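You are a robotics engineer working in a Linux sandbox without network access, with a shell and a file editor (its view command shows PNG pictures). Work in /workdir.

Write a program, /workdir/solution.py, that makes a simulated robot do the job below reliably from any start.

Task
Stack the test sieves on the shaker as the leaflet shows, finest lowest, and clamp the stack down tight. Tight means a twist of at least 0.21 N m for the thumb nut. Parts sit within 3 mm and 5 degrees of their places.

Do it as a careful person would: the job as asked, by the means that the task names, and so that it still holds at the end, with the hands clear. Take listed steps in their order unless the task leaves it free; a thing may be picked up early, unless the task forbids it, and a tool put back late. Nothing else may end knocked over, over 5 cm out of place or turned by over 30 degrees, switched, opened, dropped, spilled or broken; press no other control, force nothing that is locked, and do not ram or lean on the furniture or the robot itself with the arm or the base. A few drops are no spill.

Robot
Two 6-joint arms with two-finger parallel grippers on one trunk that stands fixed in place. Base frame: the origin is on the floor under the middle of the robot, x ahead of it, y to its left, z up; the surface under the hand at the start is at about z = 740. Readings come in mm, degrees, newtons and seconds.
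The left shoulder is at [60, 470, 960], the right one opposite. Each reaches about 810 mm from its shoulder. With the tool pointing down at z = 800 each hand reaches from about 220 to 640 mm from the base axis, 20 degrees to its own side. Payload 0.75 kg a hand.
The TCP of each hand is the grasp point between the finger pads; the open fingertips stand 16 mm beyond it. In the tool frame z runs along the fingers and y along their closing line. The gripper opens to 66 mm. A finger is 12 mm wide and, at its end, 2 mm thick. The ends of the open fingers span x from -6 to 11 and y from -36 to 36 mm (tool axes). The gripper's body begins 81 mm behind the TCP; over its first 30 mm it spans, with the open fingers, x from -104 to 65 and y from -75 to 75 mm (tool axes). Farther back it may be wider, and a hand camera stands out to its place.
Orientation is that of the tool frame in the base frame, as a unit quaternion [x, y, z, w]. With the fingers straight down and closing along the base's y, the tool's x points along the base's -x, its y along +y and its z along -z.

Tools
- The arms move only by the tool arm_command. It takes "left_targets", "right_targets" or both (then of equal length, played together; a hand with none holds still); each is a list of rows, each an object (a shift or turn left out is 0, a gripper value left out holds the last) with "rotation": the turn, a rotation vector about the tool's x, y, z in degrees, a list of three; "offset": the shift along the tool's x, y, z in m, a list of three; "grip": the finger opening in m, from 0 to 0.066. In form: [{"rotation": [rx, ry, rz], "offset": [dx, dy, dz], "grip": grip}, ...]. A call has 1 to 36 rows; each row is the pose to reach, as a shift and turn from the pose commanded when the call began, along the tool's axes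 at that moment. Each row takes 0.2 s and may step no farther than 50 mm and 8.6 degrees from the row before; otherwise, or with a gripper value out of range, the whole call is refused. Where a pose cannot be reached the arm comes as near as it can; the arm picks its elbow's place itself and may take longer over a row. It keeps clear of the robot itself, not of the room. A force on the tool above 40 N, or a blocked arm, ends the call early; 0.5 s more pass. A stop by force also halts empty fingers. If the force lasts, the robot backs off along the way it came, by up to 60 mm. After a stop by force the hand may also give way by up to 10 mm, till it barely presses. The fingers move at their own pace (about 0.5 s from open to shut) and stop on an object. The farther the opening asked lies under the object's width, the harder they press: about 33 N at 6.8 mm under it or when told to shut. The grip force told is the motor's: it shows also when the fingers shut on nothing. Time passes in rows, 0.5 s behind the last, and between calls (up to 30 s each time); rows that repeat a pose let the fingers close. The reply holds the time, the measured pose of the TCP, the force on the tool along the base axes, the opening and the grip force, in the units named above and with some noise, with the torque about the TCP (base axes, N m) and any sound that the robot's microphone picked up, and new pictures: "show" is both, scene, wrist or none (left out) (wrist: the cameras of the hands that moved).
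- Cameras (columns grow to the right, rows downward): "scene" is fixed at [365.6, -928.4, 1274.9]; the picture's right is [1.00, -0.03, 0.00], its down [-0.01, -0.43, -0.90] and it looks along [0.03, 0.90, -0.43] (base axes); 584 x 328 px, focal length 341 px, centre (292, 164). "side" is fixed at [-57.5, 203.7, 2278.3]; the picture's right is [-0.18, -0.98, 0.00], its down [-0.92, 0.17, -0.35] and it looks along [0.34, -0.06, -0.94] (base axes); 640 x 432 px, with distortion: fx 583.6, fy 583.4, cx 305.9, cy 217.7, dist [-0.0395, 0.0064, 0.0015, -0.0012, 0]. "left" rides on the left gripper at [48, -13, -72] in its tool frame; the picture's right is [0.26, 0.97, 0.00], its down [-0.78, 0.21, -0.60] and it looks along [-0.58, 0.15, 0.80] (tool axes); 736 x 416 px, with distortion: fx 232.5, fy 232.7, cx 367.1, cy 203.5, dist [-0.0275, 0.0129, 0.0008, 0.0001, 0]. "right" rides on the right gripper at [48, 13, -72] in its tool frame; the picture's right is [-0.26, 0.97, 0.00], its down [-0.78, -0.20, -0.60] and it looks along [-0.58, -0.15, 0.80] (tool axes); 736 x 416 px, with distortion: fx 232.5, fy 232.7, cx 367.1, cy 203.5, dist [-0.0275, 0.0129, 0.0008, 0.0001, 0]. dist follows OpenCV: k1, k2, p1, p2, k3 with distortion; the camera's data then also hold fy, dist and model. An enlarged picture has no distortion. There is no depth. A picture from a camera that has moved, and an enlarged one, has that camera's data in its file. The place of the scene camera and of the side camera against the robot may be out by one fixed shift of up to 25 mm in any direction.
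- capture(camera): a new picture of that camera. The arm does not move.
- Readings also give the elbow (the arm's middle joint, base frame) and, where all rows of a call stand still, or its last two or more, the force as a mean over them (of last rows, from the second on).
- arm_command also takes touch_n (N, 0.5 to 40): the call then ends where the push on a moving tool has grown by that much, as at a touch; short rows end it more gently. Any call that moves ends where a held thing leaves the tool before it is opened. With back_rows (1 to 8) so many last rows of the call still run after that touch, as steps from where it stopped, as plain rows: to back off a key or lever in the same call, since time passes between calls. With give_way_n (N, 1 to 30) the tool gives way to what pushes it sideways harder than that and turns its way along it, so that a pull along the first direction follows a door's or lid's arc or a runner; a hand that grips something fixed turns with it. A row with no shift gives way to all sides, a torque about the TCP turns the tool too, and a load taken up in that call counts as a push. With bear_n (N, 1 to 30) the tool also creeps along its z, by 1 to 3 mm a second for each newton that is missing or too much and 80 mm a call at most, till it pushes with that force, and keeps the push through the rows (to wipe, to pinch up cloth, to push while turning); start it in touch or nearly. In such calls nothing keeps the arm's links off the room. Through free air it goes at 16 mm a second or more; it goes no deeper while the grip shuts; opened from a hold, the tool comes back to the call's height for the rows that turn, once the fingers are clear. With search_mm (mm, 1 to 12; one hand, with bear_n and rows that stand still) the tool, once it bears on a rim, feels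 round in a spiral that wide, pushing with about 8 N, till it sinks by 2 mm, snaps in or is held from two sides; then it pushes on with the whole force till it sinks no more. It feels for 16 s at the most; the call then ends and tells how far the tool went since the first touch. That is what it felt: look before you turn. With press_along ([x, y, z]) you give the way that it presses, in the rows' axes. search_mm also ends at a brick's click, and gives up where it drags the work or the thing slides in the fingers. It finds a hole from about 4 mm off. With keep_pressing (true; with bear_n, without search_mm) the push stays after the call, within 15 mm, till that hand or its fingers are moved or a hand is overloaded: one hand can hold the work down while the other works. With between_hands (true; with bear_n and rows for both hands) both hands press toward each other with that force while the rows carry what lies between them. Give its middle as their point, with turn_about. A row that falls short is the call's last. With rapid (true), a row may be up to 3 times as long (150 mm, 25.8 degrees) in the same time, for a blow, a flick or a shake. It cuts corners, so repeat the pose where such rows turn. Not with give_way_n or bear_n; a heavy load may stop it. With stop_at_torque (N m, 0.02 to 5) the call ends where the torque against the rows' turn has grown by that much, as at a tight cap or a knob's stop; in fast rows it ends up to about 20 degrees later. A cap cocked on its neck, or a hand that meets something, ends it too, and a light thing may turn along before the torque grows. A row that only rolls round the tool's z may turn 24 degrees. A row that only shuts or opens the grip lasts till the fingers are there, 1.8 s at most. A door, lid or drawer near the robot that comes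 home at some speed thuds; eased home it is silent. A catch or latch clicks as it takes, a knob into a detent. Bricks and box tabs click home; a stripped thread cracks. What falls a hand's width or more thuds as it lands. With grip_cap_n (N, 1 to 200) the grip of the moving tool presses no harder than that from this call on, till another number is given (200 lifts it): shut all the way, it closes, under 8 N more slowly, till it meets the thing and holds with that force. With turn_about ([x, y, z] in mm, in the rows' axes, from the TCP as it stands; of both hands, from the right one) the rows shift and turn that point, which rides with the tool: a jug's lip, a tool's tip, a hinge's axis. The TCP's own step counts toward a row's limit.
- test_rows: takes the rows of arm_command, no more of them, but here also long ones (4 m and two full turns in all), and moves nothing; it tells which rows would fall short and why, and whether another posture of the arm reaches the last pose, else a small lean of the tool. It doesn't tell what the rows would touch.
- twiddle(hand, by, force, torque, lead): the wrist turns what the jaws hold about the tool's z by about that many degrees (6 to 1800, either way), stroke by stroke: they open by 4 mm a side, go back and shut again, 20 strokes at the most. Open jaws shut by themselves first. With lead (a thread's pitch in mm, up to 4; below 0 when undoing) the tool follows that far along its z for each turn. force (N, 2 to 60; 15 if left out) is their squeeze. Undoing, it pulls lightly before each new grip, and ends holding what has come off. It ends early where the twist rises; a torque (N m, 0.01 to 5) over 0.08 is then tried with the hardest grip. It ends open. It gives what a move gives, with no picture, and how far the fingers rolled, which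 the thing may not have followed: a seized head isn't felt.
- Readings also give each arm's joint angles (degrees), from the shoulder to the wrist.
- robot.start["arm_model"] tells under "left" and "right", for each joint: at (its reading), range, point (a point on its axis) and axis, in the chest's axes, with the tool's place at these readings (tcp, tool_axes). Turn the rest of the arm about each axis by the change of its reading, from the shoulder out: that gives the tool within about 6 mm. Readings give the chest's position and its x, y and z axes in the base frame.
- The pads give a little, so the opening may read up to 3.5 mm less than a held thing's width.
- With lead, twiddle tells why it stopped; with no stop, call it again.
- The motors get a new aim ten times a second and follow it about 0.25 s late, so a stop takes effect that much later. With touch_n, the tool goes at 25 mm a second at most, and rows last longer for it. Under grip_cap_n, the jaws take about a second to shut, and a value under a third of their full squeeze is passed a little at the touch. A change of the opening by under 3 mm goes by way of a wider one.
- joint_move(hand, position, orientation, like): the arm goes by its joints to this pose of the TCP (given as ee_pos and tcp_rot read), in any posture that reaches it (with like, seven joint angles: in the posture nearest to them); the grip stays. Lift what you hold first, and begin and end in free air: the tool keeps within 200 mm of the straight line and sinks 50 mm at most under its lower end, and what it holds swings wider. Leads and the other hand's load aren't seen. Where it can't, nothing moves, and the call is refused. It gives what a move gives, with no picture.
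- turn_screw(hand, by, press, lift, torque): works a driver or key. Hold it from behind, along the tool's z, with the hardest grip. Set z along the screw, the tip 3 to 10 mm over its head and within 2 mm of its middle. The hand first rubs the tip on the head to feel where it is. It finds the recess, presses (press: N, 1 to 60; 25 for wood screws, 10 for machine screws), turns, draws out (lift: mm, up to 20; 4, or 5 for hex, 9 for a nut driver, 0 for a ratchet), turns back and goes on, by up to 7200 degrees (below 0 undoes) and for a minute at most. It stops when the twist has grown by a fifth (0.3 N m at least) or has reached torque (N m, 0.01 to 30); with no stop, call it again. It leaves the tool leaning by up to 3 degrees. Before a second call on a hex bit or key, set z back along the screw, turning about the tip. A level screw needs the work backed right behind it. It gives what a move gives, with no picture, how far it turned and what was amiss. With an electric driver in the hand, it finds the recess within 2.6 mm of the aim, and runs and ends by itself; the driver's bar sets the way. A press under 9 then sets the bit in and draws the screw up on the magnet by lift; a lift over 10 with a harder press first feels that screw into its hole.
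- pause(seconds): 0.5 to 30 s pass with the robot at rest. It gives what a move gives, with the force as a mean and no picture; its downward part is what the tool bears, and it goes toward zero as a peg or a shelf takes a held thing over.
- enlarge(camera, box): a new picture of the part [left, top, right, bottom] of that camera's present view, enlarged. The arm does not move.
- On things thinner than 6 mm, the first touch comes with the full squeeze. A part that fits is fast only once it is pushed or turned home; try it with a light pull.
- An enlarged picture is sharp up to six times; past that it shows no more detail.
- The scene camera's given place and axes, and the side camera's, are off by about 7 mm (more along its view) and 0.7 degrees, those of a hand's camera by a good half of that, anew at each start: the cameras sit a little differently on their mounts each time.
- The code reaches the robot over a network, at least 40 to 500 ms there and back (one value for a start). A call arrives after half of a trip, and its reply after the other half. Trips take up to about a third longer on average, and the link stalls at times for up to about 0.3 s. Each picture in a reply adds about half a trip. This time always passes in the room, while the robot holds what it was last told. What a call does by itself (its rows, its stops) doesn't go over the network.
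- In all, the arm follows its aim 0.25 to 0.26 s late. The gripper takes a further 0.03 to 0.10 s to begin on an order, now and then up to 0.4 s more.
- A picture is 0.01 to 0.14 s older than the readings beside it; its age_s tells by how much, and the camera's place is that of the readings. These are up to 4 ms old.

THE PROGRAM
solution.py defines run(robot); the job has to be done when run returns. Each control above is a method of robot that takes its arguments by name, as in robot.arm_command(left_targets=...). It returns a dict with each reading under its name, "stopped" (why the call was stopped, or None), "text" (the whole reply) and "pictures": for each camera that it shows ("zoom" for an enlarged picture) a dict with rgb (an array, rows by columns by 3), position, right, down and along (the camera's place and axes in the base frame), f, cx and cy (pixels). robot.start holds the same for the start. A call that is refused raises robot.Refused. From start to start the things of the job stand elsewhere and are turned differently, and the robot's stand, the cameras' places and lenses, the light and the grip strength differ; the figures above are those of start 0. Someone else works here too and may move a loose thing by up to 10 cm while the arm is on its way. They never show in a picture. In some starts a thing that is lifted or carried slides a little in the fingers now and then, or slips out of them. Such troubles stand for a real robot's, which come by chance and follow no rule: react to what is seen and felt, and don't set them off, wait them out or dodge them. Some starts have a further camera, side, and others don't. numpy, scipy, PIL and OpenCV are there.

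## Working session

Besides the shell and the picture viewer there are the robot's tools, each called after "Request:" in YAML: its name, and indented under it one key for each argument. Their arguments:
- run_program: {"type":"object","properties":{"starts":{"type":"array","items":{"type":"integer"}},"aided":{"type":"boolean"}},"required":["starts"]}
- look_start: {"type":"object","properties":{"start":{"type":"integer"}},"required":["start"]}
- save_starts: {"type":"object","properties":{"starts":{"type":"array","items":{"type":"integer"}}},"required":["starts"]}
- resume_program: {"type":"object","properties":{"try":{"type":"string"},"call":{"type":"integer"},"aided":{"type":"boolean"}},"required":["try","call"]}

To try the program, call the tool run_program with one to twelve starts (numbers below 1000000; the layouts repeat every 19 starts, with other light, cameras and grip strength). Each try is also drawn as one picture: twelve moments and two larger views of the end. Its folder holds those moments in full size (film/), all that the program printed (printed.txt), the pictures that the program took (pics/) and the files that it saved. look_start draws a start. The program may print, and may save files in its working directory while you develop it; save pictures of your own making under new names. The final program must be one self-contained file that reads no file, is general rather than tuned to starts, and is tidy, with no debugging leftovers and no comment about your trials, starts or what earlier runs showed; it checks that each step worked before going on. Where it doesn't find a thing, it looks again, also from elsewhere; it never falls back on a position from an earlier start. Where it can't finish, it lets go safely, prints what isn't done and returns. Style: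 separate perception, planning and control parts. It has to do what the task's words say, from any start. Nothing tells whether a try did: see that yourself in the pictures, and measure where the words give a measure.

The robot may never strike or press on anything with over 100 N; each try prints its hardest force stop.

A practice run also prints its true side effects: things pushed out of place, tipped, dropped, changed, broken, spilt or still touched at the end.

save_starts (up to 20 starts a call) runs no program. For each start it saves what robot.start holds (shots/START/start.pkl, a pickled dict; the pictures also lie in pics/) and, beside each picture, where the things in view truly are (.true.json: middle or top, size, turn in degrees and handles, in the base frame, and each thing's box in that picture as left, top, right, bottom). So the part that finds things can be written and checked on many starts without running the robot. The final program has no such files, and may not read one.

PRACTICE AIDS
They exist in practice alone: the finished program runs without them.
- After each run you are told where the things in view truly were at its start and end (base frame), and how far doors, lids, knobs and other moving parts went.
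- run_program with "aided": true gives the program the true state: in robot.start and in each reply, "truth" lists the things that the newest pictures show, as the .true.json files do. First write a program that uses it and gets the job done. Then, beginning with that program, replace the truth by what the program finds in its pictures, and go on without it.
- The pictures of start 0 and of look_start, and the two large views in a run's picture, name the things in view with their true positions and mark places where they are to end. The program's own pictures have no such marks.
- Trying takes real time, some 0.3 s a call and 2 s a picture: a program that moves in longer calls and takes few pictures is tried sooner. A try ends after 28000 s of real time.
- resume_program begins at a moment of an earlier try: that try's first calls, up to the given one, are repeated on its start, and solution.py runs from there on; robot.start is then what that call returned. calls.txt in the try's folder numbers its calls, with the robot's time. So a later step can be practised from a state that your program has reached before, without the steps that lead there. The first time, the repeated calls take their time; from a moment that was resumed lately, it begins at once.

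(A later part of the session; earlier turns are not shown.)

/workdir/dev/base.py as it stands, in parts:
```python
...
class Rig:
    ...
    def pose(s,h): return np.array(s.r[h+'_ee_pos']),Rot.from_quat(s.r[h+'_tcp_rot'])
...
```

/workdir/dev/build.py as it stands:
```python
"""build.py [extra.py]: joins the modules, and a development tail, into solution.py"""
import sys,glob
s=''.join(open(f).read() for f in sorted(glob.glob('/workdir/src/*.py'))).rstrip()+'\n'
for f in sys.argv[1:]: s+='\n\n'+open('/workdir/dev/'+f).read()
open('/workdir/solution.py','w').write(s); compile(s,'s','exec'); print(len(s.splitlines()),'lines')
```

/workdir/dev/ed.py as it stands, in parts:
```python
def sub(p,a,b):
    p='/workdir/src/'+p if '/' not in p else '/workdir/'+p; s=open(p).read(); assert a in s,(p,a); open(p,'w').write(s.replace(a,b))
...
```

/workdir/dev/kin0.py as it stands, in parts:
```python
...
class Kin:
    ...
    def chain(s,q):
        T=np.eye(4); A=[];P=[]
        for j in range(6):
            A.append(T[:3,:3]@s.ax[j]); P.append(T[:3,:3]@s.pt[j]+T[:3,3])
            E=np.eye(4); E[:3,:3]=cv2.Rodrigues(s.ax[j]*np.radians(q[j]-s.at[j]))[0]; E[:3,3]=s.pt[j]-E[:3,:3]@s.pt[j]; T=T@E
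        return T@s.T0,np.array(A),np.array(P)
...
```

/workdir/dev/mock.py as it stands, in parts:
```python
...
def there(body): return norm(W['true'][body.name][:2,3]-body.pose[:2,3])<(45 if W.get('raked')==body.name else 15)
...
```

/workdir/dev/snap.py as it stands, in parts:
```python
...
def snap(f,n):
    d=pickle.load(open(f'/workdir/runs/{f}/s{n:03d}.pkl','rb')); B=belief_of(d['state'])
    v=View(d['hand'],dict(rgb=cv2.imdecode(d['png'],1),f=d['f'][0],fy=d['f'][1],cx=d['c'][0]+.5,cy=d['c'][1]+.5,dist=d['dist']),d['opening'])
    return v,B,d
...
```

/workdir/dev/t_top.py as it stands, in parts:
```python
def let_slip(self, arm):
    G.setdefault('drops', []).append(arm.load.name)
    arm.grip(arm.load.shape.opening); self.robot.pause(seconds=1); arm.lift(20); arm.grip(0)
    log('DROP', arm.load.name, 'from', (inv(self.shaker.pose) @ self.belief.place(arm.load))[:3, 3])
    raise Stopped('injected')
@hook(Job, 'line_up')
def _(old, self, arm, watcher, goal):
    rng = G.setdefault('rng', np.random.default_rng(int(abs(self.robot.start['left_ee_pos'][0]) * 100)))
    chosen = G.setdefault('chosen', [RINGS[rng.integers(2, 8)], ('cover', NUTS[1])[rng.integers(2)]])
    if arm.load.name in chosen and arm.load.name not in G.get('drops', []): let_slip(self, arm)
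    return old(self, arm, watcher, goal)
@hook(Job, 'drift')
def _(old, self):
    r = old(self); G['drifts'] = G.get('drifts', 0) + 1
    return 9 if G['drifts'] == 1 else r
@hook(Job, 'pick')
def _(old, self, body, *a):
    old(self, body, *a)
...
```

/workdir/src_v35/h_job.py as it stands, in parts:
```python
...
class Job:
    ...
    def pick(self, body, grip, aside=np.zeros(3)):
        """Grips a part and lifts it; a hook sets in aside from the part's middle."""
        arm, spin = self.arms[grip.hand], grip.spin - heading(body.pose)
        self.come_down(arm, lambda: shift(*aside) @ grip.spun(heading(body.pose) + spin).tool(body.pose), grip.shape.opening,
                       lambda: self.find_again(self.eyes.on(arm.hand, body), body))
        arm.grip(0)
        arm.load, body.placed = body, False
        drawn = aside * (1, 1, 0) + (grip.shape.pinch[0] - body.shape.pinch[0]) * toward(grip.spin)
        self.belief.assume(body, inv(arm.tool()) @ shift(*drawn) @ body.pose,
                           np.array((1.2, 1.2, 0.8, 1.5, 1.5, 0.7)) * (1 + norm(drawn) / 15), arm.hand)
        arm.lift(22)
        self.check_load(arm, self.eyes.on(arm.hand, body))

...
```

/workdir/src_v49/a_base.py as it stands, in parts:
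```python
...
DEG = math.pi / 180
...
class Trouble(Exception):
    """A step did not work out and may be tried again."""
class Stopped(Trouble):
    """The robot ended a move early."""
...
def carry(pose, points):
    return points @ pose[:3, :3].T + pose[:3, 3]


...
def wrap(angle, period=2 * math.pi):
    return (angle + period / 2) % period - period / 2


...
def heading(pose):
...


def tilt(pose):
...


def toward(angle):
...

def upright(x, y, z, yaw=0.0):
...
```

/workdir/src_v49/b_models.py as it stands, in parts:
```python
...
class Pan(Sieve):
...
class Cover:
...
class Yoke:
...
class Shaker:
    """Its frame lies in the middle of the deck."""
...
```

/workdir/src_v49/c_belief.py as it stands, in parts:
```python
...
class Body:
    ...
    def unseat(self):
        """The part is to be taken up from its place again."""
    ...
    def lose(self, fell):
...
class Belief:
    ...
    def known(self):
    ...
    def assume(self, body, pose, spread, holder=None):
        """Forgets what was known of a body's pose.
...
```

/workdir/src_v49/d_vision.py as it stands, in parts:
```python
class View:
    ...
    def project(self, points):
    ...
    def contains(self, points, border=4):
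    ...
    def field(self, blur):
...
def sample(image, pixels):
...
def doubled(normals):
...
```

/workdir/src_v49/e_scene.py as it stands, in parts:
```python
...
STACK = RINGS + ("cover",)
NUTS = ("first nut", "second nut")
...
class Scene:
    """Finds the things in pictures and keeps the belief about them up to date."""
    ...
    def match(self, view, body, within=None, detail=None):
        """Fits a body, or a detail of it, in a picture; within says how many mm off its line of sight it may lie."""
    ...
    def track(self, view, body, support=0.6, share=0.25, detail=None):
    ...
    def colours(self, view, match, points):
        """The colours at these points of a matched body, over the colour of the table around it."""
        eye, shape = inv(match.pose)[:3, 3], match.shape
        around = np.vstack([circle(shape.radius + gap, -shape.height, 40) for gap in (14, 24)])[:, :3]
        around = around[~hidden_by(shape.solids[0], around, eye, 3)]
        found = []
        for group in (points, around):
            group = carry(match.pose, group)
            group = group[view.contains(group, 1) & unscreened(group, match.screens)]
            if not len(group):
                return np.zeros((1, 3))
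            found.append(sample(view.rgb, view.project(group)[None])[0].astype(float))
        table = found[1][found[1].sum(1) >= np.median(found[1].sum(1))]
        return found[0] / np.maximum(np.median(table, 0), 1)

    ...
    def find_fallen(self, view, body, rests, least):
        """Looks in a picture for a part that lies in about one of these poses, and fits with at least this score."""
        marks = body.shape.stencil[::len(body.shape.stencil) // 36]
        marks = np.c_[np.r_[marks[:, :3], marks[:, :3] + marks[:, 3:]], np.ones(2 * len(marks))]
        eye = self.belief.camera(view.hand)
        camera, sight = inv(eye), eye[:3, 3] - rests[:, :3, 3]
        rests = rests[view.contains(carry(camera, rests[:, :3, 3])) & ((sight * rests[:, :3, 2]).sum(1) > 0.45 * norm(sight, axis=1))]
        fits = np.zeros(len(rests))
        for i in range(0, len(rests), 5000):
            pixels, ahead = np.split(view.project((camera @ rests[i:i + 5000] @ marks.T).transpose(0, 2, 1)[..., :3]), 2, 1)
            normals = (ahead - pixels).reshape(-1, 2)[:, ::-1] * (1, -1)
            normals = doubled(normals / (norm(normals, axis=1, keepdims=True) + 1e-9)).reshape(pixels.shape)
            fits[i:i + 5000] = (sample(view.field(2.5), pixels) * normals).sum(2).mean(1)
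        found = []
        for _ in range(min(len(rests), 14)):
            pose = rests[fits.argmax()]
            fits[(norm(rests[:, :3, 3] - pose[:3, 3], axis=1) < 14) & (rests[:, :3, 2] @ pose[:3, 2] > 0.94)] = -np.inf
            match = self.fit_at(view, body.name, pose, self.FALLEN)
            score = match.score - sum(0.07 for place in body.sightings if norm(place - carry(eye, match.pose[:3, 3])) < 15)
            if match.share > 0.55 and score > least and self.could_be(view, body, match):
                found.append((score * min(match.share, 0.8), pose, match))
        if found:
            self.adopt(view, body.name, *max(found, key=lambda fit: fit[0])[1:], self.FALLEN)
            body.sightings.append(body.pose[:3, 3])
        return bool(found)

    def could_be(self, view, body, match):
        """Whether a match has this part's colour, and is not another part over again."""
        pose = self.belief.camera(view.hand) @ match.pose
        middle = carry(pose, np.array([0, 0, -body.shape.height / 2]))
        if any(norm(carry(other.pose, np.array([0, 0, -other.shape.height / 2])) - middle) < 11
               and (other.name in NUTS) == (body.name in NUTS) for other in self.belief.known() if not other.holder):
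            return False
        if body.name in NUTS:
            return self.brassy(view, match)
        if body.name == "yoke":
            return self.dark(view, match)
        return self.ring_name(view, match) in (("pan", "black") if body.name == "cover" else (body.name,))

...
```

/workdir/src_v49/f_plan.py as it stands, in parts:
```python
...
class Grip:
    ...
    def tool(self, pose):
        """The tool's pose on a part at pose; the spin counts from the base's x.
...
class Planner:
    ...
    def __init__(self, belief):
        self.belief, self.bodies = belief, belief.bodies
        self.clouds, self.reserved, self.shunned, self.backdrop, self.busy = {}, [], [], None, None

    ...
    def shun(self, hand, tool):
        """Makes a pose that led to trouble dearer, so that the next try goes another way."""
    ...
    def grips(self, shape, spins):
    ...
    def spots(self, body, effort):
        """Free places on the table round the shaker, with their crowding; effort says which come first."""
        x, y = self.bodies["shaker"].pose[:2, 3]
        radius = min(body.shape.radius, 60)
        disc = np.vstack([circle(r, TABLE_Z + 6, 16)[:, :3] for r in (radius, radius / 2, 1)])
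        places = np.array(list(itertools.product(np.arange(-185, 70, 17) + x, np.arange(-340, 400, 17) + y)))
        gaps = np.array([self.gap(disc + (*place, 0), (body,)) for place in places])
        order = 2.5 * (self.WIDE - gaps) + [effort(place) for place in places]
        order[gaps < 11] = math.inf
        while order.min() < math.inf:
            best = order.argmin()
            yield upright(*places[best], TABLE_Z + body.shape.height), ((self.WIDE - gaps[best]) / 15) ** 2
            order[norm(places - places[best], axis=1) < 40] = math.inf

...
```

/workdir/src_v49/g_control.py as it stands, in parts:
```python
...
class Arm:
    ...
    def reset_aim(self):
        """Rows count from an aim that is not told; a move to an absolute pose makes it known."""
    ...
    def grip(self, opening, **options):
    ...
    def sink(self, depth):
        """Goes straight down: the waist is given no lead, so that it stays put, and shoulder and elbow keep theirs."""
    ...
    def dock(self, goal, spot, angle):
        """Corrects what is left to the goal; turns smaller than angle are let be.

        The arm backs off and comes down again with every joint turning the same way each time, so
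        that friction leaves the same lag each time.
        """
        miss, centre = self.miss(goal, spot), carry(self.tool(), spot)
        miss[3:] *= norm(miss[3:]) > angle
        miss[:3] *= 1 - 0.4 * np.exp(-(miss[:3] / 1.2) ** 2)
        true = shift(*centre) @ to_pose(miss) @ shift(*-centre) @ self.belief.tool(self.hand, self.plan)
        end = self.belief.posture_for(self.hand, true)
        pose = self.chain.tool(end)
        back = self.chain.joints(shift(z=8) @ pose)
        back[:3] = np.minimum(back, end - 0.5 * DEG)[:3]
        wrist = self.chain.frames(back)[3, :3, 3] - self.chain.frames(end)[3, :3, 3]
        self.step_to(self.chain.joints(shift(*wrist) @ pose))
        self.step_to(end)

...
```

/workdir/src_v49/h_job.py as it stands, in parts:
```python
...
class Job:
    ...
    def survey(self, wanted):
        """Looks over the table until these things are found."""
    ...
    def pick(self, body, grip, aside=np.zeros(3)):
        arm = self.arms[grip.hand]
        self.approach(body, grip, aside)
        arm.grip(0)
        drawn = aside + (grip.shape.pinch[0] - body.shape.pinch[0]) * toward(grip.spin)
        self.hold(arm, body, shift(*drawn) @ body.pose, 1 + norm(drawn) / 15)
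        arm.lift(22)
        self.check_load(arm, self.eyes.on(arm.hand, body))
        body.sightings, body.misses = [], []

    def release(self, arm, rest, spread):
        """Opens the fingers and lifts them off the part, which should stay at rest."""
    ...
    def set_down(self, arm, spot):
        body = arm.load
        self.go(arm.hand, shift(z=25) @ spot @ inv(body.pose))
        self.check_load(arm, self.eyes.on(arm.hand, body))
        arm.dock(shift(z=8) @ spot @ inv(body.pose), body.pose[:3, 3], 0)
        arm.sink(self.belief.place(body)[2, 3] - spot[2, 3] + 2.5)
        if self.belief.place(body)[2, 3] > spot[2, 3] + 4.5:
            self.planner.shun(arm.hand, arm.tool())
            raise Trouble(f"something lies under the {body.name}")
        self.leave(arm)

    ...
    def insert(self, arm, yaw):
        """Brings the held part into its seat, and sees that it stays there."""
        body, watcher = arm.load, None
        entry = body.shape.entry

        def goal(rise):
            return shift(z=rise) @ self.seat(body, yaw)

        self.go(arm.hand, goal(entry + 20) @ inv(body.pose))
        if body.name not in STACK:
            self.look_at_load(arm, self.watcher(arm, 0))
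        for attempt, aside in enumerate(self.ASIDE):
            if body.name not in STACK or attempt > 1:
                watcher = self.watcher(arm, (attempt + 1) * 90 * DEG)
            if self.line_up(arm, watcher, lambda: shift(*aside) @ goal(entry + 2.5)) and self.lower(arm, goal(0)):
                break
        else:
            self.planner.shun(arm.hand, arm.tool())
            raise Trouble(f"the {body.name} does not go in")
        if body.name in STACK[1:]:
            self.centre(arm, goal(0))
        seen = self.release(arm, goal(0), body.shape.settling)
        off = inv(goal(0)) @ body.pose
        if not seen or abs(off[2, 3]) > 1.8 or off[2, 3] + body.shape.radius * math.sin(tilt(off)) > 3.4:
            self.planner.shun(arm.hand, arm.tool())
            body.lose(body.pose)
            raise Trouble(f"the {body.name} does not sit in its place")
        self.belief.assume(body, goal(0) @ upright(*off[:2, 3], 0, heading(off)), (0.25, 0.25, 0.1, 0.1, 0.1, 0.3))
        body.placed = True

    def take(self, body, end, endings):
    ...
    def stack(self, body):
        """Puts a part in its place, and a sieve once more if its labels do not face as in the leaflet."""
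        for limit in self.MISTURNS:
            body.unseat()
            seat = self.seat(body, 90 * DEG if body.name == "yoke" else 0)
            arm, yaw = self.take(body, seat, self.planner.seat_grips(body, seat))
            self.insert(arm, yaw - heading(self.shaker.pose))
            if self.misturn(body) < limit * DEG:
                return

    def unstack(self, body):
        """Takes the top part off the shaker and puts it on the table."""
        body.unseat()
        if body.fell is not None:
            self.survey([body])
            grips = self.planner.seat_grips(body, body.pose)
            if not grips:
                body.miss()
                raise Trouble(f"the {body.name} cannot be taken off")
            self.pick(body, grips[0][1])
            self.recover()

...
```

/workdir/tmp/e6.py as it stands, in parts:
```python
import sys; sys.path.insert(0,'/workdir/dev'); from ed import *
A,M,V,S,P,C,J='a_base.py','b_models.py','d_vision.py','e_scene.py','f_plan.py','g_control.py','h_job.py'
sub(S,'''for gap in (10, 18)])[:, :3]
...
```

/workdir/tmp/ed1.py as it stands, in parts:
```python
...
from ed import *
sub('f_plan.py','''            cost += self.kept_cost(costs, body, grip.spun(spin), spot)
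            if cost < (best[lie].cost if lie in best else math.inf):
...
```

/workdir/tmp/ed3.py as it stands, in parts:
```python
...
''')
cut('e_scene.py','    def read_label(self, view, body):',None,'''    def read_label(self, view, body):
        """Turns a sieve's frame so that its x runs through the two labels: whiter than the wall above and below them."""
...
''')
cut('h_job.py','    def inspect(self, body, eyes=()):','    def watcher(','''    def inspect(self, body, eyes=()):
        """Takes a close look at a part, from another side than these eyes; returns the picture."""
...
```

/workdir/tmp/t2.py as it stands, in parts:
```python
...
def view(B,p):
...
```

```bash
cd /workdir; cat > tmp/why131b.py <<'E'
import sys; sys.path.insert(0,'/workdir/dev')
from snap import *
for n in (158,168,190):
    v,B,d=snap('049_start131',n)
    S=Scene(B); body=B.bodies['yoke']; sh=B.bodies['shaker']; body.pose=None; view=v
    S.track(v,sh,0.8,0.2)
    seat=sh.pose@upright(0,0,Shaker.ring+18*7+Pan.pitch+Cover.pitch+Yoke.pitch,90*DEG)
    rests=S.rests(body.shape,body.fell[:2,3])
    marks = body.shape.stencil[::len(body.shape.stencil) // 36]
    marks = np.c_[np.r_[marks[:, :3], marks[:, :3] + marks[:, 3:]], np.ones(2 * len(marks))]
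    eye = B.camera(view.hand)
    camera, sight = inv(eye), eye[:3, 3] - rests[:, :3, 3]
    rests = rests[view.contains(carry(camera, rests[:, :3, 3])) & ((sight * rests[:, :3, 2]).sum(1) > 0.45 * norm(sight, axis=1))]
    fits = np.zeros(len(rests))
    for i in range(0, len(rests), 5000):
        pixels, ahead = np.split(view.project((camera @ rests[i:i + 5000] @ marks.T).transpose(0, 2, 1)[..., :3]), 2, 1)
        normals = (ahead - pixels).reshape(-1, 2)[:, ::-1] * (1, -1)
        normals = doubled(normals / (norm(normals, axis=1, keepdims=True) + 1e-9)).reshape(pixels.shape)
        fits[i:i + 5000] = (sample(view.field(2.5), pixels) * normals).sum(2).mean(1)
    near=norm(rests[:,:3,3]-seat[:3,3],axis=1)<6
    print(n,len(rests),'best near seat',fits[near].max())
    for _ in range(16):
        k=fits.argmax(); pose = rests[k]; print('  ',round(fits[k],2),pose[:3,3],round(tilt(pose)/DEG),round(heading(pose)/DEG))
        fits[(norm(rests[:, :3, 3] - pose[:3, 3], axis=1) < 14) & (rests[:, :3, 2] @ pose[:3, 2] > 0.94)] = -np.inf
E
python tmp/why131b.py; cat src/d_vision.py | sed -n 1,80p
```

```text
158 277403 best near seat 0.1581647293016323
   0.34 [680.81  97.81 754.  ] 0 90
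   0.3 [624.88  50.66 798.14] 7 85
   0.26 [736.81 285.81 754.  ] 0 75
   0.25 [720.81 289.81 754.  ] 0 85
   0.24 [531.96 169.73 804.87] 7 5
   0.24 [740.81 261.81 754.  ] 0 80
   0.24 [625.93  60.89 796.96] 28 70
   0.24 [559.39  12.88 991.45] 35 50
   0.24 [544.81 169.81 797.5 ] 0 0
   0.24 [676.81 -90.19 754.  ] 0 90
   0.23 [633.1    0.14 785.22] 14 100
   0.23 [489.24  91.34 832.05] 21 100
   0.23 [ 680.81 -110.19  754.  ] 0 90
   0.23 [680.81 113.81 754.  ] 0 90
   0.22 [592.81 197.81 797.5 ] 0 5
   0.22 [720.81 273.81 754.  ] 0 85
168 280302 best near seat 0.1931373697037704
   0.37 [680.81 101.81 754.  ] 0 90
   0.27 [736.81 289.81 754.  ] 0 75
   0.27 [680.81 -94.19 754.  ] 0 90
   0.26 [720.81 289.81 754.  ] 0 80
   0.26 [625.1   55.47 795.6 ] 14 80
   0.26 [680.81 -78.19 754.  ] 0 90
   0.26 [680.81 117.81 754.  ] 0 90
   0.26 [ 680.81 -110.19  754.  ] 0 90
   0.25 [740.81 261.81 754.  ] 0 80
   0.25 [544.81 169.81 797.5 ] 0 175
   0.25 [704.81 101.81 754.  ] 0 90
   0.24 [523.12 169.66 811.11] 14 5
   0.24 [619.82 105.39 841.5 ] 42 50
   0.24 [601.66 201.88 798.89] 7 5
   0.23 [680.81 133.81 754.  ] 0 90
   0.23 [558.69  12.5  992.99] 28 55
190 279489 best near seat 0.284564853834414
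   0.3 [680.81  97.81 754.  ] 0 90
   0.28 [544.81  89.81 970.82] 0 90
   0.28 [724.81 285.81 754.  ] 0 85
   0.27 [629.1   51.47 792.64] 14 80
   0.26 [680.81 -94.19 754.  ] 0 90
   0.26 [592.81 201.81 797.5 ] 0 0
   0.25 [740.81 281.81 754.  ] 0 75
   0.24 [740.81 257.81 754.  ] 0 80
   0.24 [ 680.81 -110.19  754.  ] 0 90
   0.24 [584.81 109.81 952.82] 0 90
   0.24 [680.81 -74.19 754.  ] 0 90
   0.24 [549.65 145.66 807.46] 7 170
   0.23 [618.5  201.81 797.09] 14 0
   0.23 [615.82  97.39 846.67] 42 50
   0.23 [544.81 169.81 797.5 ] 0 0
   0.23 [559.39  12.88 991.45] 35 50
class View:
    """A picture from a hand's camera. Points are given in the camera's frame."""

    def __init__(self, hand, picture, opening):
        self.hand, self.rgb, self.opening = hand, np.asarray(picture["rgb"]), opening
        self.size = np.array(self.rgb.shape[1::-1])
        self.focal = np.array([picture["f"], picture.get("fy", picture["f"])])
        self.centre = np.array([picture["cx"], picture["cy"]]) - 0.5
        self.dist = picture.get("dist", np.zeros(5))
        self.tone = 16 * np.sqrt(self.rgb.astype(np.float32) + 8)
        self.fields = {}

    def project(self, points):
        flat = np.clip(points[..., :2] / np.maximum(points[..., 2:], 1e-3), -3, 3)
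        x, y = flat[..., 0], flat[..., 1]
        k1, k2, p1, p2, k3 = self.dist
        r = x * x + y * y
        scale = 1 + r * (k1 + r * (k2 + r * k3))
        return self.centre + self.focal * np.stack([x * scale + 2 * p1 * x * y + p2 * (r + 2 * x * x),
                                                    y * scale + 2 * p2 * x * y + p1 * (r + 2 * y * y)], -1)

    def contains(self, points, border=4):
        pixels = self.project(points)
        return ((pixels > border) & (pixels < self.size - 1 - border)).all(-1) & (points[..., 2] > 10)

    def field(self, blur):
        if blur not in self.fields:
            self.fields[blur] = cv2.GaussianBlur(edge_field(self.tone), (0, 0), blur)
        return self.fields[blur]

    def nearest_edges(self, pixels, normals, spread):
        """For each pixel, the offset along its normal to the likeliest edge, and that edge's weight."""
        width = int(2.5 * spread) + 1
        across = pixels[:, None] + np.arange(-width - 4, width + 5)[:, None] * normals[:, None]
        along = (normals[:, ::-1] * (1, -1))[:, None]
        profile = sum(sample(self.tone, across + k * along) for k in range(-2, 3)) / 5
        slope = norm(gaussian_filter1d(profile, 0.9, axis=1, order=1), axis=-1)[:, 3:-3]
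        before, here, after = slope[:, :-2], slope[:, 1:-1], slope[:, 2:]
        peak = (here >= before) & (here > after) & (here > 1.2)
        offset = np.arange(-width, width + 1) + peak * (before - after) / (2 * np.minimum(before - 2 * here + after, -1e-6))
        weight = peak * here / (here + 4) * np.exp(-0.5 * (offset / spread) ** 2)
        best = np.arange(len(pixels)), weight.argmax(1)
        return offset[best], weight[best]


def sample(image, pixels):
    return cv2.remap(image, pixels.astype(np.float32), None, cv2.INTER_LINEAR, borderMode=cv2.BORDER_REPLICATE)


def edge_field(tone):
    """Edge strength, from 0 to 1, as a vector at twice the angle of the edge's normal."""
    smooth = cv2.GaussianBlur(tone, (0, 0), 0.8)
    gx, gy = cv2.Sobel(smooth, -1, 1, 0) / 8, cv2.Sobel(smooth, -1, 0, 1) / 8
    field = np.dstack([(gx * gx - gy * gy).sum(2), (2 * gx * gy).sum(2)])
    slope = np.sqrt(norm(field, axis=2, keepdims=True))
    return field / (slope * (slope + 5) + 1e-6)


def doubled(normals):
    return np.c_[normals[:, 0] ** 2 - normals[:, 1] ** 2, 2 * normals[:, 0] * normals[:, 1]]


def extent(pixels):
    """The share of these pixels that lie apart. An outline seen edge-on shrinks to a line, which fits any edge."""
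    return len(np.unique(np.rint(pixels / 3) @ (1, 1000))) / len(pixels)


class Match:
    """A shape laid over a picture, and moved until its edges lie on the picture's."""
    DRAWS = np.random.default_rng(0).standard_normal((4000, 6))

    def __init__(self, view, shape, expected, cov, screens):
        self.view, self.shape, self.screens = view, shape, screens
        self.expected, self.cov = expected, cov + np.diag([1e-4] * 3 + [1e-8] * 3)
        self.pose, self.score, self.support, self.share = expected, -np.inf, 0.0, 0.0
        self.information, self.pull = np.zeros((6, 6)), np.zeros(6)
        edges = self._visible(expected)
        if len(edges) < 12:
            return
        self.extent = extent(view.project(carry(expected, edges[:, :3])))
```

```bash
cd /workdir; cat > tmp/e50.py <<'E'
import sys; sys.path.insert(0,'/workdir/dev')
from ed import *
# F
sub('e_scene.py','''        found = []
        for _ in range(min(len(rests), 14)):
            pose = rests[fits.argmax()]
''','''        found, beneath = [], norm(rests[:, :2, 3] - body.fell[:2, 3], axis=1) < 12
        for count in range(min(len(rests), 17)):
            pose = rests[(fits + beneath * (count < 3)).argmax()]
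''')
sub('e_scene.py','''        """Looks in a picture for a part that lies in about one of these poses, and fits with at least this score."""''',
'''        """Looks in a picture for a part that lies in about one of these poses, and fits with at least this score.

        The poses right beneath where it fell from are tried first.
        """''')
# B
sub('e_scene.py','''        pose = self.belief.camera(view.hand) @ match.pose
        middle = carry(pose, np.array([0, 0, -body.shape.height / 2]))
        if any(norm(carry(other.pose, np.array([0, 0, -other.shape.height / 2])) - middle) < 11
               and (other.name in NUTS) == (body.name in NUTS) for other in self.belief.known() if not other.holder):
            return False
''','''        middle = carry(match.pose, np.array([0, 0, -body.shape.height / 2]))
        ray, camera = middle / norm(middle), inv(self.belief.camera(view.hand))
        for other in self.belief.known():
            if not other.holder and (other.name in NUTS) == (body.name in NUTS):
                apart = carry(camera @ other.pose, np.array([0, 0, -other.shape.height / 2])) - middle
                if norm(apart - 0.7 * (body.name in NUTS) * (apart @ ray) * ray) < 11:
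                    return False
''')
# A
sub('h_job.py','''        seen = self.release(arm, goal(0), body.shape.settling)
        off = inv(goal(0)) @ body.pose
        if not seen or abs(off[2, 3]) > 1.8 or off[2, 3] + body.shape.radius * math.sin(tilt(off)) > 3.4:
            self.planner.shun(arm.hand, arm.tool())
            body.lose(body.pose)
            raise Trouble(f"the {body.name} does not sit in its place")
        self.belief.assume(body, goal(0) @ upright(*off[:2, 3], 0, heading(off)), (0.25, 0.25, 0.1, 0.1, 0.1, 0.3))
        body.placed = True
''','''        if not (self.release(arm, goal(0), body.shape.settling) and self.sits(body, goal(0))):
            self.planner.shun(arm.hand, arm.tool())
            body.lose(body.pose)
            raise Trouble(f"the {body.name} does not sit in its place")

    def sits(self, body, seat):
        """Tells whether a part has been seen to lie in its seat, and if so notes it as placed."""
        off, shape = inv(seat) @ body.pose, body.shape
        askew = shape.radius * abs(wrap(heading(off), shape.period)) if shape.period else 0
        if max(norm(off[:2, 3]), askew) < 5 and abs(off[2, 3]) < 1.8 and off[2, 3] + shape.radius * math.sin(tilt(off)) < 3.4:
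            self.belief.assume(body, seat @ upright(*off[:2, 3], 0, heading(off)), (0.25, 0.25, 0.1, 0.1, 0.1, 0.3))
            body.placed, body.fell = True, None
        return body.placed
''')
sub('h_job.py','''        """Puts a part in its place, and a sieve once more if its labels do not face as in the leaflet."""
        for limit in self.MISTURNS:
            body.unseat()
            seat = self.seat(body, 90 * DEG if body.name == "yoke" else 0)
''','''        """Puts a part in its place, and a sieve once more if its labels do not face as in the leaflet.

        A yoke or nut that has slipped into its place is left there.
        """
        for limit in self.MISTURNS:
            body.unseat()
            self.survey([body])
            seat = self.seat(body, 90 * DEG if body.name == "yoke" else 0)
            if body.name not in STACK and self.sits(body, seat):
                return
''')
# C
sub('h_job.py','''        drawn = aside + (grip.shape.pinch[0] - body.shape.pinch[0]) * toward(grip.spin)''',
'''        drawn = aside * (1, 1, 0) + (grip.shape.pinch[0] - body.shape.pinch[0]) * toward(grip.spin)''')
sub('h_job.py','''        """Takes the top part off the shaker and puts it on the table."""''','''        """Takes the top part off the shaker, with a grip that stays clear of the part below, and puts it on the table."""''')
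sub('h_job.py','''            self.pick(body, grips[0][1])''','''            self.pick(body, grips[0][1], np.array([0, 0, 2.0]))''')
# D
sub('h_job.py','''        arm.sink(self.belief.place(body)[2, 3] - spot[2, 3] + 2.5)
        if self.belief.place(body)[2, 3] > spot[2, 3] + 4.5:
            self.planner.shun(arm.hand, arm.tool())
''','''        arm.sink(min(self.belief.place(body)[2, 3] - spot[2, 3] + 2.5, 18))
        if self.belief.place(body)[2, 3] > spot[2, 3] + 4.5:
            self.planner.occupied.append(spot[:2, 3])
''')
sub('f_plan.py','''        self.clouds, self.reserved, self.shunned, self.backdrop, self.busy = {}, [], [], None, None''',
'''        self.clouds, self.reserved, self.shunned, self.occupied, self.backdrop, self.busy = {}, [], [], [], None, None''')
sub('f_plan.py','''        order[gaps < 11] = math.inf
''','''        order[gaps < 11] = math.inf
        for place in self.occupied:
            order[norm(places - place, axis=1) < 70] = math.inf
''')
# E
sub('g_control.py','''        miss, centre = self.miss(goal, spot), carry(self.tool(), spot)
''','''        if norm((self.chain.tool(self.plan) - self.chain.tool(self.q))[:3, 3]) > 15:
            self.reset_aim()
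            raise Stopped(f"something holds up the {self.hand} arm")
        miss, centre = self.miss(goal, spot), carry(self.tool(), spot)
''')
E
python tmp/e50.py; grep -n "def wrap" -A3 src/a_base.py; grep -n "class Stopped" -B4 -A3 src/a_base.py; python dev/build.py; python tmp/why131.py; cat dev/spy.py | sed -n 1,200p | grep -n "hook(" 
```

```text
78:def wrap(angle, period=2 * math.pi):
79-    return (angle + period / 2) % period - period / 2
80-
81-
25-class Trouble(Exception):
26-    """A step did not work out and may be tried again."""
27-
28-
29:class Stopped(Trouble):
30-    """The robot ended a move early."""
31-
32-
2380 lines
157 left (298167,) yoke pose [0.59 0.27 3.68] fell None sightings []
158 left (401030,) yoke pose None fell [ 540.81   89.81 1017.13] sightings []
 shaker track True
 at seat [542.13  88.71 971.  ] score 0.8382599317527263 share 0.9398907103825137 support 0.9941860465116279 could True dark [0.54 0.63 0.71]
 nearest rests [1.24 1.42 1.45] 494136
 steep 0.688250979302852
 found True [543.72  87.49 969.5 ]
168 left (394735,) yoke pose None fell [ 540.81   89.81 1017.13] sightings [array([728.72, 278.85, 755.75])]
 shaker track False
 at seat [541.66  89.13 971.  ] score 0.8375657834137311 share 0.9398907103825137 support 0.9767441860465116 could True dark [0.53 0.62 0.7 ]
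 nearest rests [1.11 1.2  1.71] 493520
 steep 0.6851467203409763
 found True [543.75  90.18 968.64]
190 left (396750,) yoke pose None fell [ 540.81   89.81 1017.13] sightings [array([728.72, 278.85, 755.75]), array([724.13, 242.62, 755.58]), array([741.82, 278.53, 745.99])]
 shaker track True
 at seat [543.37  88.59 971.  ] score 0.8387684901449396 share 0.9398907103825137 support 1.0 could True dark [0.54 0.63 0.7 ]
 nearest rests [0.65 0.7  0.75] 494217
 steep 0.6847078985904688
 found True [544.57  88.78 969.79]
38:def hook(cls, name):
42:@hook(Eyes, 'picture')
47:@hook(Scene, 'match')
50:@hook(Scene, 'track')
56:@hook(Scene, 'adopt')
61:@hook(Arm, 'dock')
64:@hook(Planner, 'move')
70:@hook(Arm, 'sink')
74:@hook(Arm, 'feel_down')
77:@hook(Job, 'lower')
80:@hook(Job, 'release')
90:    hook(Job, _n)(_h)
91:@hook(Job, 'persist')
97:@hook(Job, 'recover')
101:@hook(Job, 'centre')
105:@hook(Job, 'misturn')
110:@hook(Job, 'drift')
113:@hook(Scene, 'find_fallen')
118:@hook(Planner, 'hooking')
121:@hook(Planner, 'raking')
124:@hook(Arm, 'slide')
128:@hook(Job, 'gap_under')
131:@hook(Job, 'swing')
134:@hook(Job, '__init__')
```

```bash
cd /workdir; sed -n 78,100p dev/spy.py; python dev/build.py spy.py t_top.py
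```

```text
def _(old, self, arm, goal):
    ok = old(self, arm, goal); log(' LOWER', arm.load.name, ok); return ok
@hook(Job, 'release')
def _(old, self, arm, rest, spread):
    body = arm.load; log(' release', body.name, sixs(inv(rest) @ self.belief.place(body))); ok = old(self, arm, rest, spread); log(' rests', ok, sixs(inv(rest) @ body.pose)); return ok
for _n in ('pick', 'insert', 'set_down', 'inspect', 'survey', 'park', 'stack', 'screw', 'tighten', 'watcher', 'move_away', 'hook_out', 'rake_out'):
    def _h(old, self, *a, _n=_n, **k):
        if _n in ('stack', 'screw', 'hook_out', 'rake_out'): pickle.dump(state(self), open('mark_%s%d.pkl' % (_n, G['calls']), 'wb'))
        if _n not in ('survey', 'inspect'): log(' ' + _n, *[getattr(x, 'name', getattr(x, 'hand', x if isinstance(x, str) else '')) for x in a])
        r = old(self, *a, **k)
        if _n == 'tighten': log(' TWIST', r)
        return r
    hook(Job, _n)(_h)
@hook(Job, 'persist')
def _(old, self, step, *a, **k):
    def logged(*a):
        try: return step(*a)
        except Exception as e: log('TROUBLE', repr(e)); raise
    return old(self, logged, *a, **k)
@hook(Job, 'recover')
def _(old, self):
    try: old(self)
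    except Exception as e: log('TROUBLE in recover', repr(e)); raise
2556 lines
```

Request:
run_program:
  starts: [131,124,1003,116]

```text
start 131: the program ran to its end; ended at 2030 s after 1019 calls; force stops 0; side effects: none; picture: runs/050_start131/film.png
truly, at the start (base frame, mm): catch pan middle [628.0, 411.0, 752.0], turned 117.0 degrees; test sieve middle [462.0, -100.0, 752.0], turned 54.0 degrees; test sieve middle [432.0, 264.0, 752.0], turned 132.0 degrees; test sieve middle [616.0, -191.0, 752.0], turned 90.0 degrees; test sieve middle [586.0, 294.0, 752.0], turned 159.0 degrees; test sieve middle [447.0, -246.0, 752.0], turned -62.0 degrees; test sieve middle [485.0, 427.0, 752.0], turned 9.0 degrees; test sieve middle [667.0, -60.0, 752.0], turned -151.0 degrees; sieve cover middle [555.0, 577.0, 753.0], turned -109.0 degrees; clamp yoke middle [573.0, -353.0, 747.0], turned -171.0 degrees; thumb nut middle [429.0, 165.0, 749.0], turned 20.0 degrees; thumb nut middle [666.0, 78.0, 749.0], turned -79.0 degrees
truly, at the end (base frame, mm): catch pan middle [540.0, 90.0, 798.0], turned 58.0 degrees; test sieve middle [540.0, 89.0, 816.0], turned 90.0 degrees; test sieve middle [539.0, 90.0, 834.0], turned -91.0 degrees; test sieve middle [539.0, 90.0, 852.0], turned -90.0 degrees; test sieve middle [539.0, 91.0, 870.0], turned -90.0 degrees; test sieve middle [539.0, 91.0, 887.0], turned -89.0 degrees; test sieve middle [540.0, 92.0, 905.0], turned -88.0 degrees; test sieve middle [540.0, 92.0, 923.0], turned -88.0 degrees; sieve cover middle [540.0, 91.0, 943.0], turned -125.0 degrees; clamp yoke middle [540.0, 90.0, 965.0], turned -91.0 degrees; thumb nut middle [540.0, 168.0, 981.0], turned -36.0 degrees; thumb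 nut middle [540.0, 12.0, 981.0], turned 4.0 degrees
Trying again: the green is not where it was.
Trying again: injected.
Trying again: injected.
Trying again: injected.
The sieves are stacked and clamped; the nuts bore 0.38 and 0.39 N m.

start 124: the program ran to its end; ended at 2925 s after 1615 calls; force stops 0; side effects: sieve nut1 on the floor; picture: runs/050_start124/film.png
truly, at the start (base frame, mm): catch pan middle [644.0, 410.0, 752.0], turned 136.0 degrees; test sieve middle [450.0, -28.0, 752.0], turned 115.0 degrees; test sieve middle [409.0, 328.0, 752.0], turned -160.0 degrees; test sieve middle [703.0, -299.0, 752.0], turned 156.0 degrees; test sieve middle [523.0, 417.0, 752.0], turned -179.0 degrees; test sieve middle [421.0, -162.0, 752.0], turned -101.0 degrees; test sieve middle [480.0, 529.0, 752.0], turned -164.0 degrees; test sieve middle [607.0, -106.0, 752.0], turned -157.0 degrees; sieve cover middle [635.0, 580.0, 753.0], turned 161.0 degrees; clamp yoke middle [519.0, -386.0, 747.0], turned -23.0 degrees; thumb nut middle [480.0, 171.0, 749.0], turned -104.0 degrees; thumb nut middle [437.0, 110.0, 749.0], turned 9.0 degrees
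truly, at the end (base frame, mm): catch pan middle [590.0, 140.0, 798.0], turned 92.0 degrees; test sieve middle [589.0, 140.0, 816.0], turned 88.0 degrees; test sieve middle [589.0, 140.0, 834.0], turned -90.0 degrees; test sieve middle [588.0, 140.0, 852.0], turned -93.0 degrees; test sieve middle [589.0, 140.0, 870.0], turned 92.0 degrees; test sieve middle [589.0, 140.0, 887.0], turned -89.0 degrees; test sieve middle [589.0, 140.0, 905.0], turned 89.0 degrees; test sieve middle [589.0, 140.0, 923.0], turned -90.0 degrees; sieve cover middle [589.0, 139.0, 943.0], turned 117.0 degrees; clamp yoke middle [591.0, 140.0, 965.0], turned -90.0 degrees; thumb nut middle [480.0, 171.0, 749.0], turned -104.0 degrees; thumb nut middle [-79.0, -568.0, 16.0], turned -140.0 degrees
Trying again: the orange is not where it was.
Trying again: injected.
Trying again: injected.
Trying again: injected.
Trying again: the second nut is not where it was.
Trying again: the second nut is not to be seen.
Trying again: the second nut is not to be seen.
Trying again: the second nut is not to be seen.
Trying again: the second nut is not to be seen.
Trying again: the second nut is not to be seen.
Not finished: the second nut is not to be seen. Left: first nut not in place, second nut not in place, first nut not tight, second nut not tight.

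start 1003: the program ran to its end; ended at 1478 s after 938 calls; force stops 0; side effects: none; picture: runs/050_start1003/film.png
truly, at the start (base frame, mm): catch pan middle [599.0, 447.0, 752.0], turned -92.0 degrees; test sieve middle [382.0, 156.0, 752.0], turned 10.0 degrees; test sieve middle [391.0, 22.0, 752.0], turned -29.0 degrees; test sieve middle [458.0, -104.0, 752.0], turned -110.0 degrees; test sieve middle [666.0, 270.0, 752.0], turned -115.0 degrees; test sieve middle [387.0, -219.0, 752.0], turned 165.0 degrees; test sieve middle [449.0, 394.0, 752.0], turned -96.0 degrees; test sieve middle [644.0, -53.0, 752.0], turned 82.0 degrees; sieve cover middle [432.0, 520.0, 753.0], turned 168.0 degrees; clamp yoke middle [558.0, -303.0, 747.0], turned -179.0 degrees; thumb nut middle [351.0, 279.0, 749.0], turned -171.0 degrees; thumb nut middle [531.0, 289.0, 749.0], turned 177.0 degrees
truly, at the end (base frame, mm): catch pan middle [540.0, 90.0, 798.0], turned -3.0 degrees; test sieve middle [539.0, 89.0, 816.0], turned 87.0 degrees; test sieve middle [539.0, 89.0, 834.0], turned 89.0 degrees; test sieve middle [538.0, 88.0, 852.0], turned -92.0 degrees; test sieve middle [538.0, 88.0, 870.0], turned -95.0 degrees; test sieve middle [539.0, 88.0, 887.0], turned -92.0 degrees; test sieve middle [539.0, 89.0, 905.0], turned 88.0 degrees; test sieve middle [538.0, 89.0, 923.0], turned 89.0 degrees; sieve cover middle [539.0, 88.0, 943.0], turned 76.0 degrees; clamp yoke middle [539.0, 89.0, 965.0], turned -90.0 degrees; thumb nut middle [540.0, 12.0, 981.0], turned 91.0 degrees; thumb nut middle [540.0, 168.0, 981.0], turned 152.0 degrees
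Trying again: the blue is not where it was.
Trying again: injected.
Trying again: the orange does not sit in its place.
Trying again: injected.
Trying again: the yoke does not sit in its place.
Trying again: injected.
The sieves are stacked and clamped; the nuts bore 0.48 and 0.49 N m.

start 116: the program ran to its end; ended at 1752 s after 870 calls; force stops 3, the hardest at 40 N; side effects: none; picture: runs/050_start116/film.png
truly, at the start (base frame, mm): catch pan middle [529.0, 548.0, 752.0], turned -15.0 degrees; test sieve middle [345.0, 2.0, 752.0], turned -102.0 degrees; test sieve middle [447.0, 427.0, 752.0], turned 150.0 degrees; test sieve middle [556.0, -125.0, 752.0], turned -99.0 degrees; test sieve middle [589.0, 408.0, 752.0], turned 153.0 degrees; test sieve middle [352.0, -109.0, 752.0], turned -99.0 degrees; test sieve middle [404.0, 563.0, 752.0], turned 121.0 degrees; test sieve middle [463.0, -1.0, 752.0], turned 2.0 degrees; sieve cover middle [578.0, 681.0, 753.0], turned 101.0 degrees; clamp yoke middle [413.0, -274.0, 747.0], turned 69.0 degrees; thumb nut middle [315.0, 209.0, 749.0], turned 157.0 degrees; thumb nut middle [307.0, 305.0, 749.0], turned 69.0 degrees
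truly, at the end (base frame, mm): catch pan middle [490.0, 191.0, 798.0], turned -106.0 degrees; test sieve middle [490.0, 190.0, 816.0], turned -90.0 degrees; test sieve middle [491.0, 191.0, 834.0], turned 89.0 degrees; test sieve middle [491.0, 191.0, 852.0], turned -91.0 degrees; test sieve middle [490.0, 191.0, 870.0], turned 93.0 degrees; test sieve middle [490.0, 191.0, 887.0], turned -90.0 degrees; test sieve middle [490.0, 190.0, 905.0], turned 90.0 degrees; test sieve middle [490.0, 190.0, 923.0], turned 91.0 degrees; sieve cover middle [490.0, 190.0, 943.0], turned -14.0 degrees; clamp yoke middle [490.0, 191.0, 965.0], turned -90.0 degrees; thumb nut middle [490.0, 112.0, 981.0], turned 89.0 degrees; thumb nut middle [490.0, 268.0, 981.0], turned 61.0 degrees
Trying again: injected.
Trying again: injected.
Trying again: the yoke is not where it was.
Trying again: injected.
Trying again: something holds up the left arm.
Trying again: the left arm stopped: stopped in row 4 (left hand): the force on the tool passed its limit at 40 N (the readings are from after the stop); the commanded pose is now the measured one.
Trying again: the left arm stopped: stopped in row 4 (left hand): the force on the tool passed its limit at 40 N (the readings are from after the stop); the commanded pose is now the measured one.
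Trying again: the left arm stopped: stopped in row 6 (left hand): the force on the tool passed its limit at 40 N (the readings are from after the stop); the commanded pose is now the measured one.
Trying again: the left arm stopped: stopped in row 4 (left hand): the held thing left the tool; the commanded pose is now the measured one.
Trying again: the yoke does not sit in its place.
The sieves are stacked and clamped; the nuts bore 0.51 and 0.53 N m.
```

```bash
cd /workdir; grep -E "DROP|MISTURN|FALLEN|TROUBLE|rests" runs/050_start1003/log.txt | head -50; echo; grep -E "DROP|DRIFT|FALLEN|TROUBLE|REFUSED|LOWER|rests|release|MOVE" runs/050_start116/log.txt | cut -c1-170 | tail -52; echo;  grep -E "DROP|FALLEN|TROUBLE" runs/050_start124/log.txt | cut -c1-170 | tail -12
```

```text
[42 71s]  rests True [ 0.53  0.09  0.9   0.55 -0.29  0.  ]
[74 110s]  rests True [-0.48 -0.77  0.59  0.06 -0.19 -0.  ]
[76 116s]  MISTURN purple True -0.6 looks 1
[81 123s] TROUBLE Trouble('the blue is not where it was')
[99 151s] DROP blue from [  2.52   1.47 116.68]
[99 151s] TROUBLE Stopped('injected')
[104 165s]  FALLEN blue [537.43  94.32 836.71] tilt 5 0.63
[134 201s]  rests True [-0.37  0.31 -0.01 -1.37  0.01  0.  ]
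[136 206s]  MISTURN blue True 0.5 looks 1
[162 234s]  rests True [ 0.12  0.49  0.35  0.08 -0.08 -0.  ]
[164 238s]  MISTURN green True -0.5 looks 1
[192 273s]  rests True [-0.34 -1.51  0.06 -0.08 -0.05  0.01]
[194 277s]  MISTURN yellow True -3.5 looks 1
[219 301s]  rests True [ 0.44  0.52  1.56 -0.13 -0.07  0.  ]
[221 306s]  MISTURN yellow True -1.5 looks 1
[241 338s]  rests True [-0.41 -0.61 -0.    0.   -0.    0.08]
[274 379s]  rests True [-0.95  0.95 -2.42 -0.73 -2.42 -0.01]
[274 379s] TROUBLE Trouble('the orange does not sit in its place')
[276 391s]  FALLEN orange [539.86  86.62 891.55] tilt 12 0.63
[309 440s]  rests True [-0.04  0.69  0.29 -0.19  0.09 -0.  ]
[311 443s]  MISTURN orange True -1.0 looks 1
[338 478s]  rests True [ 0.2   0.96 -1.06 -0.23  0.79 -0.  ]
[340 484s]  MISTURN red True -0.5 looks 1
[360 518s]  rests True [ 1.31 -1.55  0.01  0.01 -0.    0.04]
[390 555s]  rests True [-0.19  0.36 -0.13  0.18 -0.04 -0.  ]
[392 558s]  MISTURN black True 0.4 looks 1
[406 582s] DROP cover from [  1.3    1.44 216.52]
[406 582s] TROUBLE Stopped('injected')
[411 590s]  FALLEN cover [534.99  86.97 942.35] tilt 1 0.63
[461 636s]  rests True [ 1.86  2.18  0.    0.14  0.08 -0.01]
[481 665s]  rests True [-0.09 -0.56 -0.01 -0.    0.   -0.04]
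[535 749s]  rests True [ 0.25 -0.13  2.05 -1.2  -0.41  0.04]
[535 749s] TROUBLE Trouble('the yoke does not sit in its place')
[538 764s]  FALLEN yoke [540.07  89.37 963.18] tilt 1 0.63
[559 804s] DROP yoke from [  3.    -0.29 231.32]
[559 804s] TROUBLE Stopped('injected')
[564 820s]  FALLEN yoke [539.9   90.09 963.18] tilt 1 0.63
[585 849s]  rests True [-1.03  0.76  0.    0.    0.01 -0.23]
[609 874s]  rests True [ 0.17 -0.62 -0.05  0.05  0.11  0.  ]
[644 914s]  rests True [ 0.41  0.04  0.02  1.08  0.69 -0.01]
[675 968s]  rests True [-0.22  0.38  0.41  0.19  0.36  0.  ]
[850 1263s]  rests True [ 0.09  0.17  0.4   0.25  0.32 -0.  ]

[284 527s]  release black [ 0.01  0.47  0.02 -0.18  0.3   0.03]
[287 530s]  rests True [-0.15  0.17 -0.33 -0.17  0.11  0.  ]
[289 533s] MOVE cover  left twist 0 lean 0 spin 30 turn -61 cost 0.8 None 0.1s
[305 572s] DROP cover from [  1.72   1.1  217.99]
[305 572s] TROUBLE Stopped('injected')
[310 582s]  FALLEN cover [493.   185.7  945.43] tilt 5 0.63
[312 588s] MOVE cover  left twist 0 lean 0 spin 30 turn -61 cost 1.4 None 0.4s
[332 616s]  LOWER cover True
[332 616s]  release cover [ 0.35 -0.02 -0.29 -0.01 -0.35  0.35]
[335 619s]  rests True [ 0.13 -0.02 -0.63  0.58 -0.45  0.  ]
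[335 619s] MOVE yoke  right twist 0 lean 0 spin 69 turn 21 cost 2.1 [306.24  -2.01] 3.8s
[339 631s] TROUBLE Trouble('the yoke is not where it was')
[351 662s] MOVE yoke  right twist 0 lean 0 spin 53 turn 37 cost 2.1 [306.18  -1.99] 4.0s
[365 688s]  release yoke [-0.    0.   -1.18  0.01 -0.19  0.  ]
[368 692s]  rests True [ 0.08  0.   -0.01 -0.    0.    0.01]
[368 692s] MOVE yoke  left twist 0 lean 0 spin 270 turn -1 cost 0.5 None 0.0s
[415 764s]  LOWER yoke True
[415 764s]  release yoke [-0.59  0.5   3.94  0.09 -0.35 -0.  ]
[418 768s]  rests True [ 0.01 -0.21 -0.18 -0.06  1.05  0.22]
[424 787s]  DRIFT 0.4 [0.31 0.3 ]
[438 814s] DROP yoke from [ -0.55  -0.16 228.3 ]
[438 814s] TROUBLE Stopped('injected')
[443 828s]  FALLEN yoke [495.42 184.01 960.74] tilt 1 0.63
[461 861s]  release yoke [ 0.    0.   -1.16 -0.34  0.05  0.  ]
[464 864s]  rests True [-0.4  -1.03 -0.01  0.   -0.    0.26]
[464 864s] MOVE cover  left twist 0 lean 0 spin 330 turn -1 cost 1.6 None 0.4s
[486 896s]  LOWER cover True
[486 896s]  release cover [ 0.42 -0.54  0.02  0.54 -0.04  0.04]
[489 899s]  rests True [ 0.11 -0.15 -0.54  0.52 -0.46  0.  ]
[489 899s] MOVE yoke  left twist 0 lean 0 spin 240 turn 29 cost 0.6 None 0.0s
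[539 974s]  LOWER yoke False
[543 980s] TROUBLE Stopped('something holds up the left arm')
[545 983s] TROUBLE in recover Stopped('the left arm stopped: stopped in row 4 (left hand): the force on the tool passed its limit at 40 N (the readings are from after the
[548 987s] TROUBLE in recover Stopped('the left arm stopped: stopped in row 4 (left hand): the force on the tool passed its limit at 40 N (the readings are from after the
[553 1009s] TROUBLE in recover Stopped('the left arm stopped: stopped in row 6 (left hand): the force on the tool passed its limit at 40 N (the readings are from after th
[556 1013s] TROUBLE in recover Stopped('the left arm stopped: stopped in row 4 (left hand): the held thing left the tool; the commanded pose is now the measured one')
[562 1029s]  FALLEN yoke [454.86 189.61 957.45] tilt 10 0.63
[564 1038s] MOVE yoke  left twist 0 lean 24 spin 420 turn -151 cost 3.1 None 0.0s
[603 1103s]  LOWER yoke True
[603 1103s]  release yoke [-2.51 -2.32  1.51  1.96 -2.31  0.05]
[606 1106s]  rests True [-0.34 -0.47  1.53  1.4   0.69  0.16]
[606 1106s] TROUBLE Trouble('the yoke does not sit in its place')
[609 1123s]  FALLEN yoke [492.47 182.99 963.13] tilt 2 0.63
[616 1144s]  DRIFT 0.1 [0.15 0.01]
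[616 1144s] MOVE first nut  left twist 0 lean 16 spin 15 turn -46 cost 0.7 None 0.2s
[651 1200s]  LOWER first nut True
[651 1200s]  release first nut [ 0.35 -0.62  0.53  0.05 -0.14  0.06]
[654 1204s]  rests True [-0.02 -0.02  0.29 -0.29  0.15 -0.  ]
[736 1441s] MOVE second nut  left twist 0 lean 0 spin 330 turn 14 cost 0.2 None 0.1s
[761 1482s]  LOWER second nut True
[761 1482s]  release second nut [-0.09  0.03  0.31  0.28 -0.01  0.41]
[764 1485s]  rests True [0.03 0.09 0.2  0.52 0.11 0.  ]

[472 688s] TROUBLE Stopped('injected')
[477 704s]  FALLEN yoke [596.36 148.67 962.97] tilt 2 0.63
[581 860s] DROP second nut from [  3.05 -77.72 247.84]
[581 860s] TROUBLE Stopped('injected')
[723 1144s]  FALLEN second nut [480.84 176.91 771.25] tilt 73 0.53
[725 1151s] TROUBLE Trouble('the second nut is not where it was')
[873 1460s] TROUBLE Trouble('the second nut is not to be seen')
[1021 1771s] TROUBLE Trouble('the second nut is not to be seen')
[1169 2059s] TROUBLE Trouble('the second nut is not to be seen')
[1317 2345s] TROUBLE Trouble('the second nut is not to be seen')
[1465 2637s] TROUBLE Trouble('the second nut is not to be seen')
[1613 2919s] TROUBLE Trouble('the second nut is not to be seen')
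```

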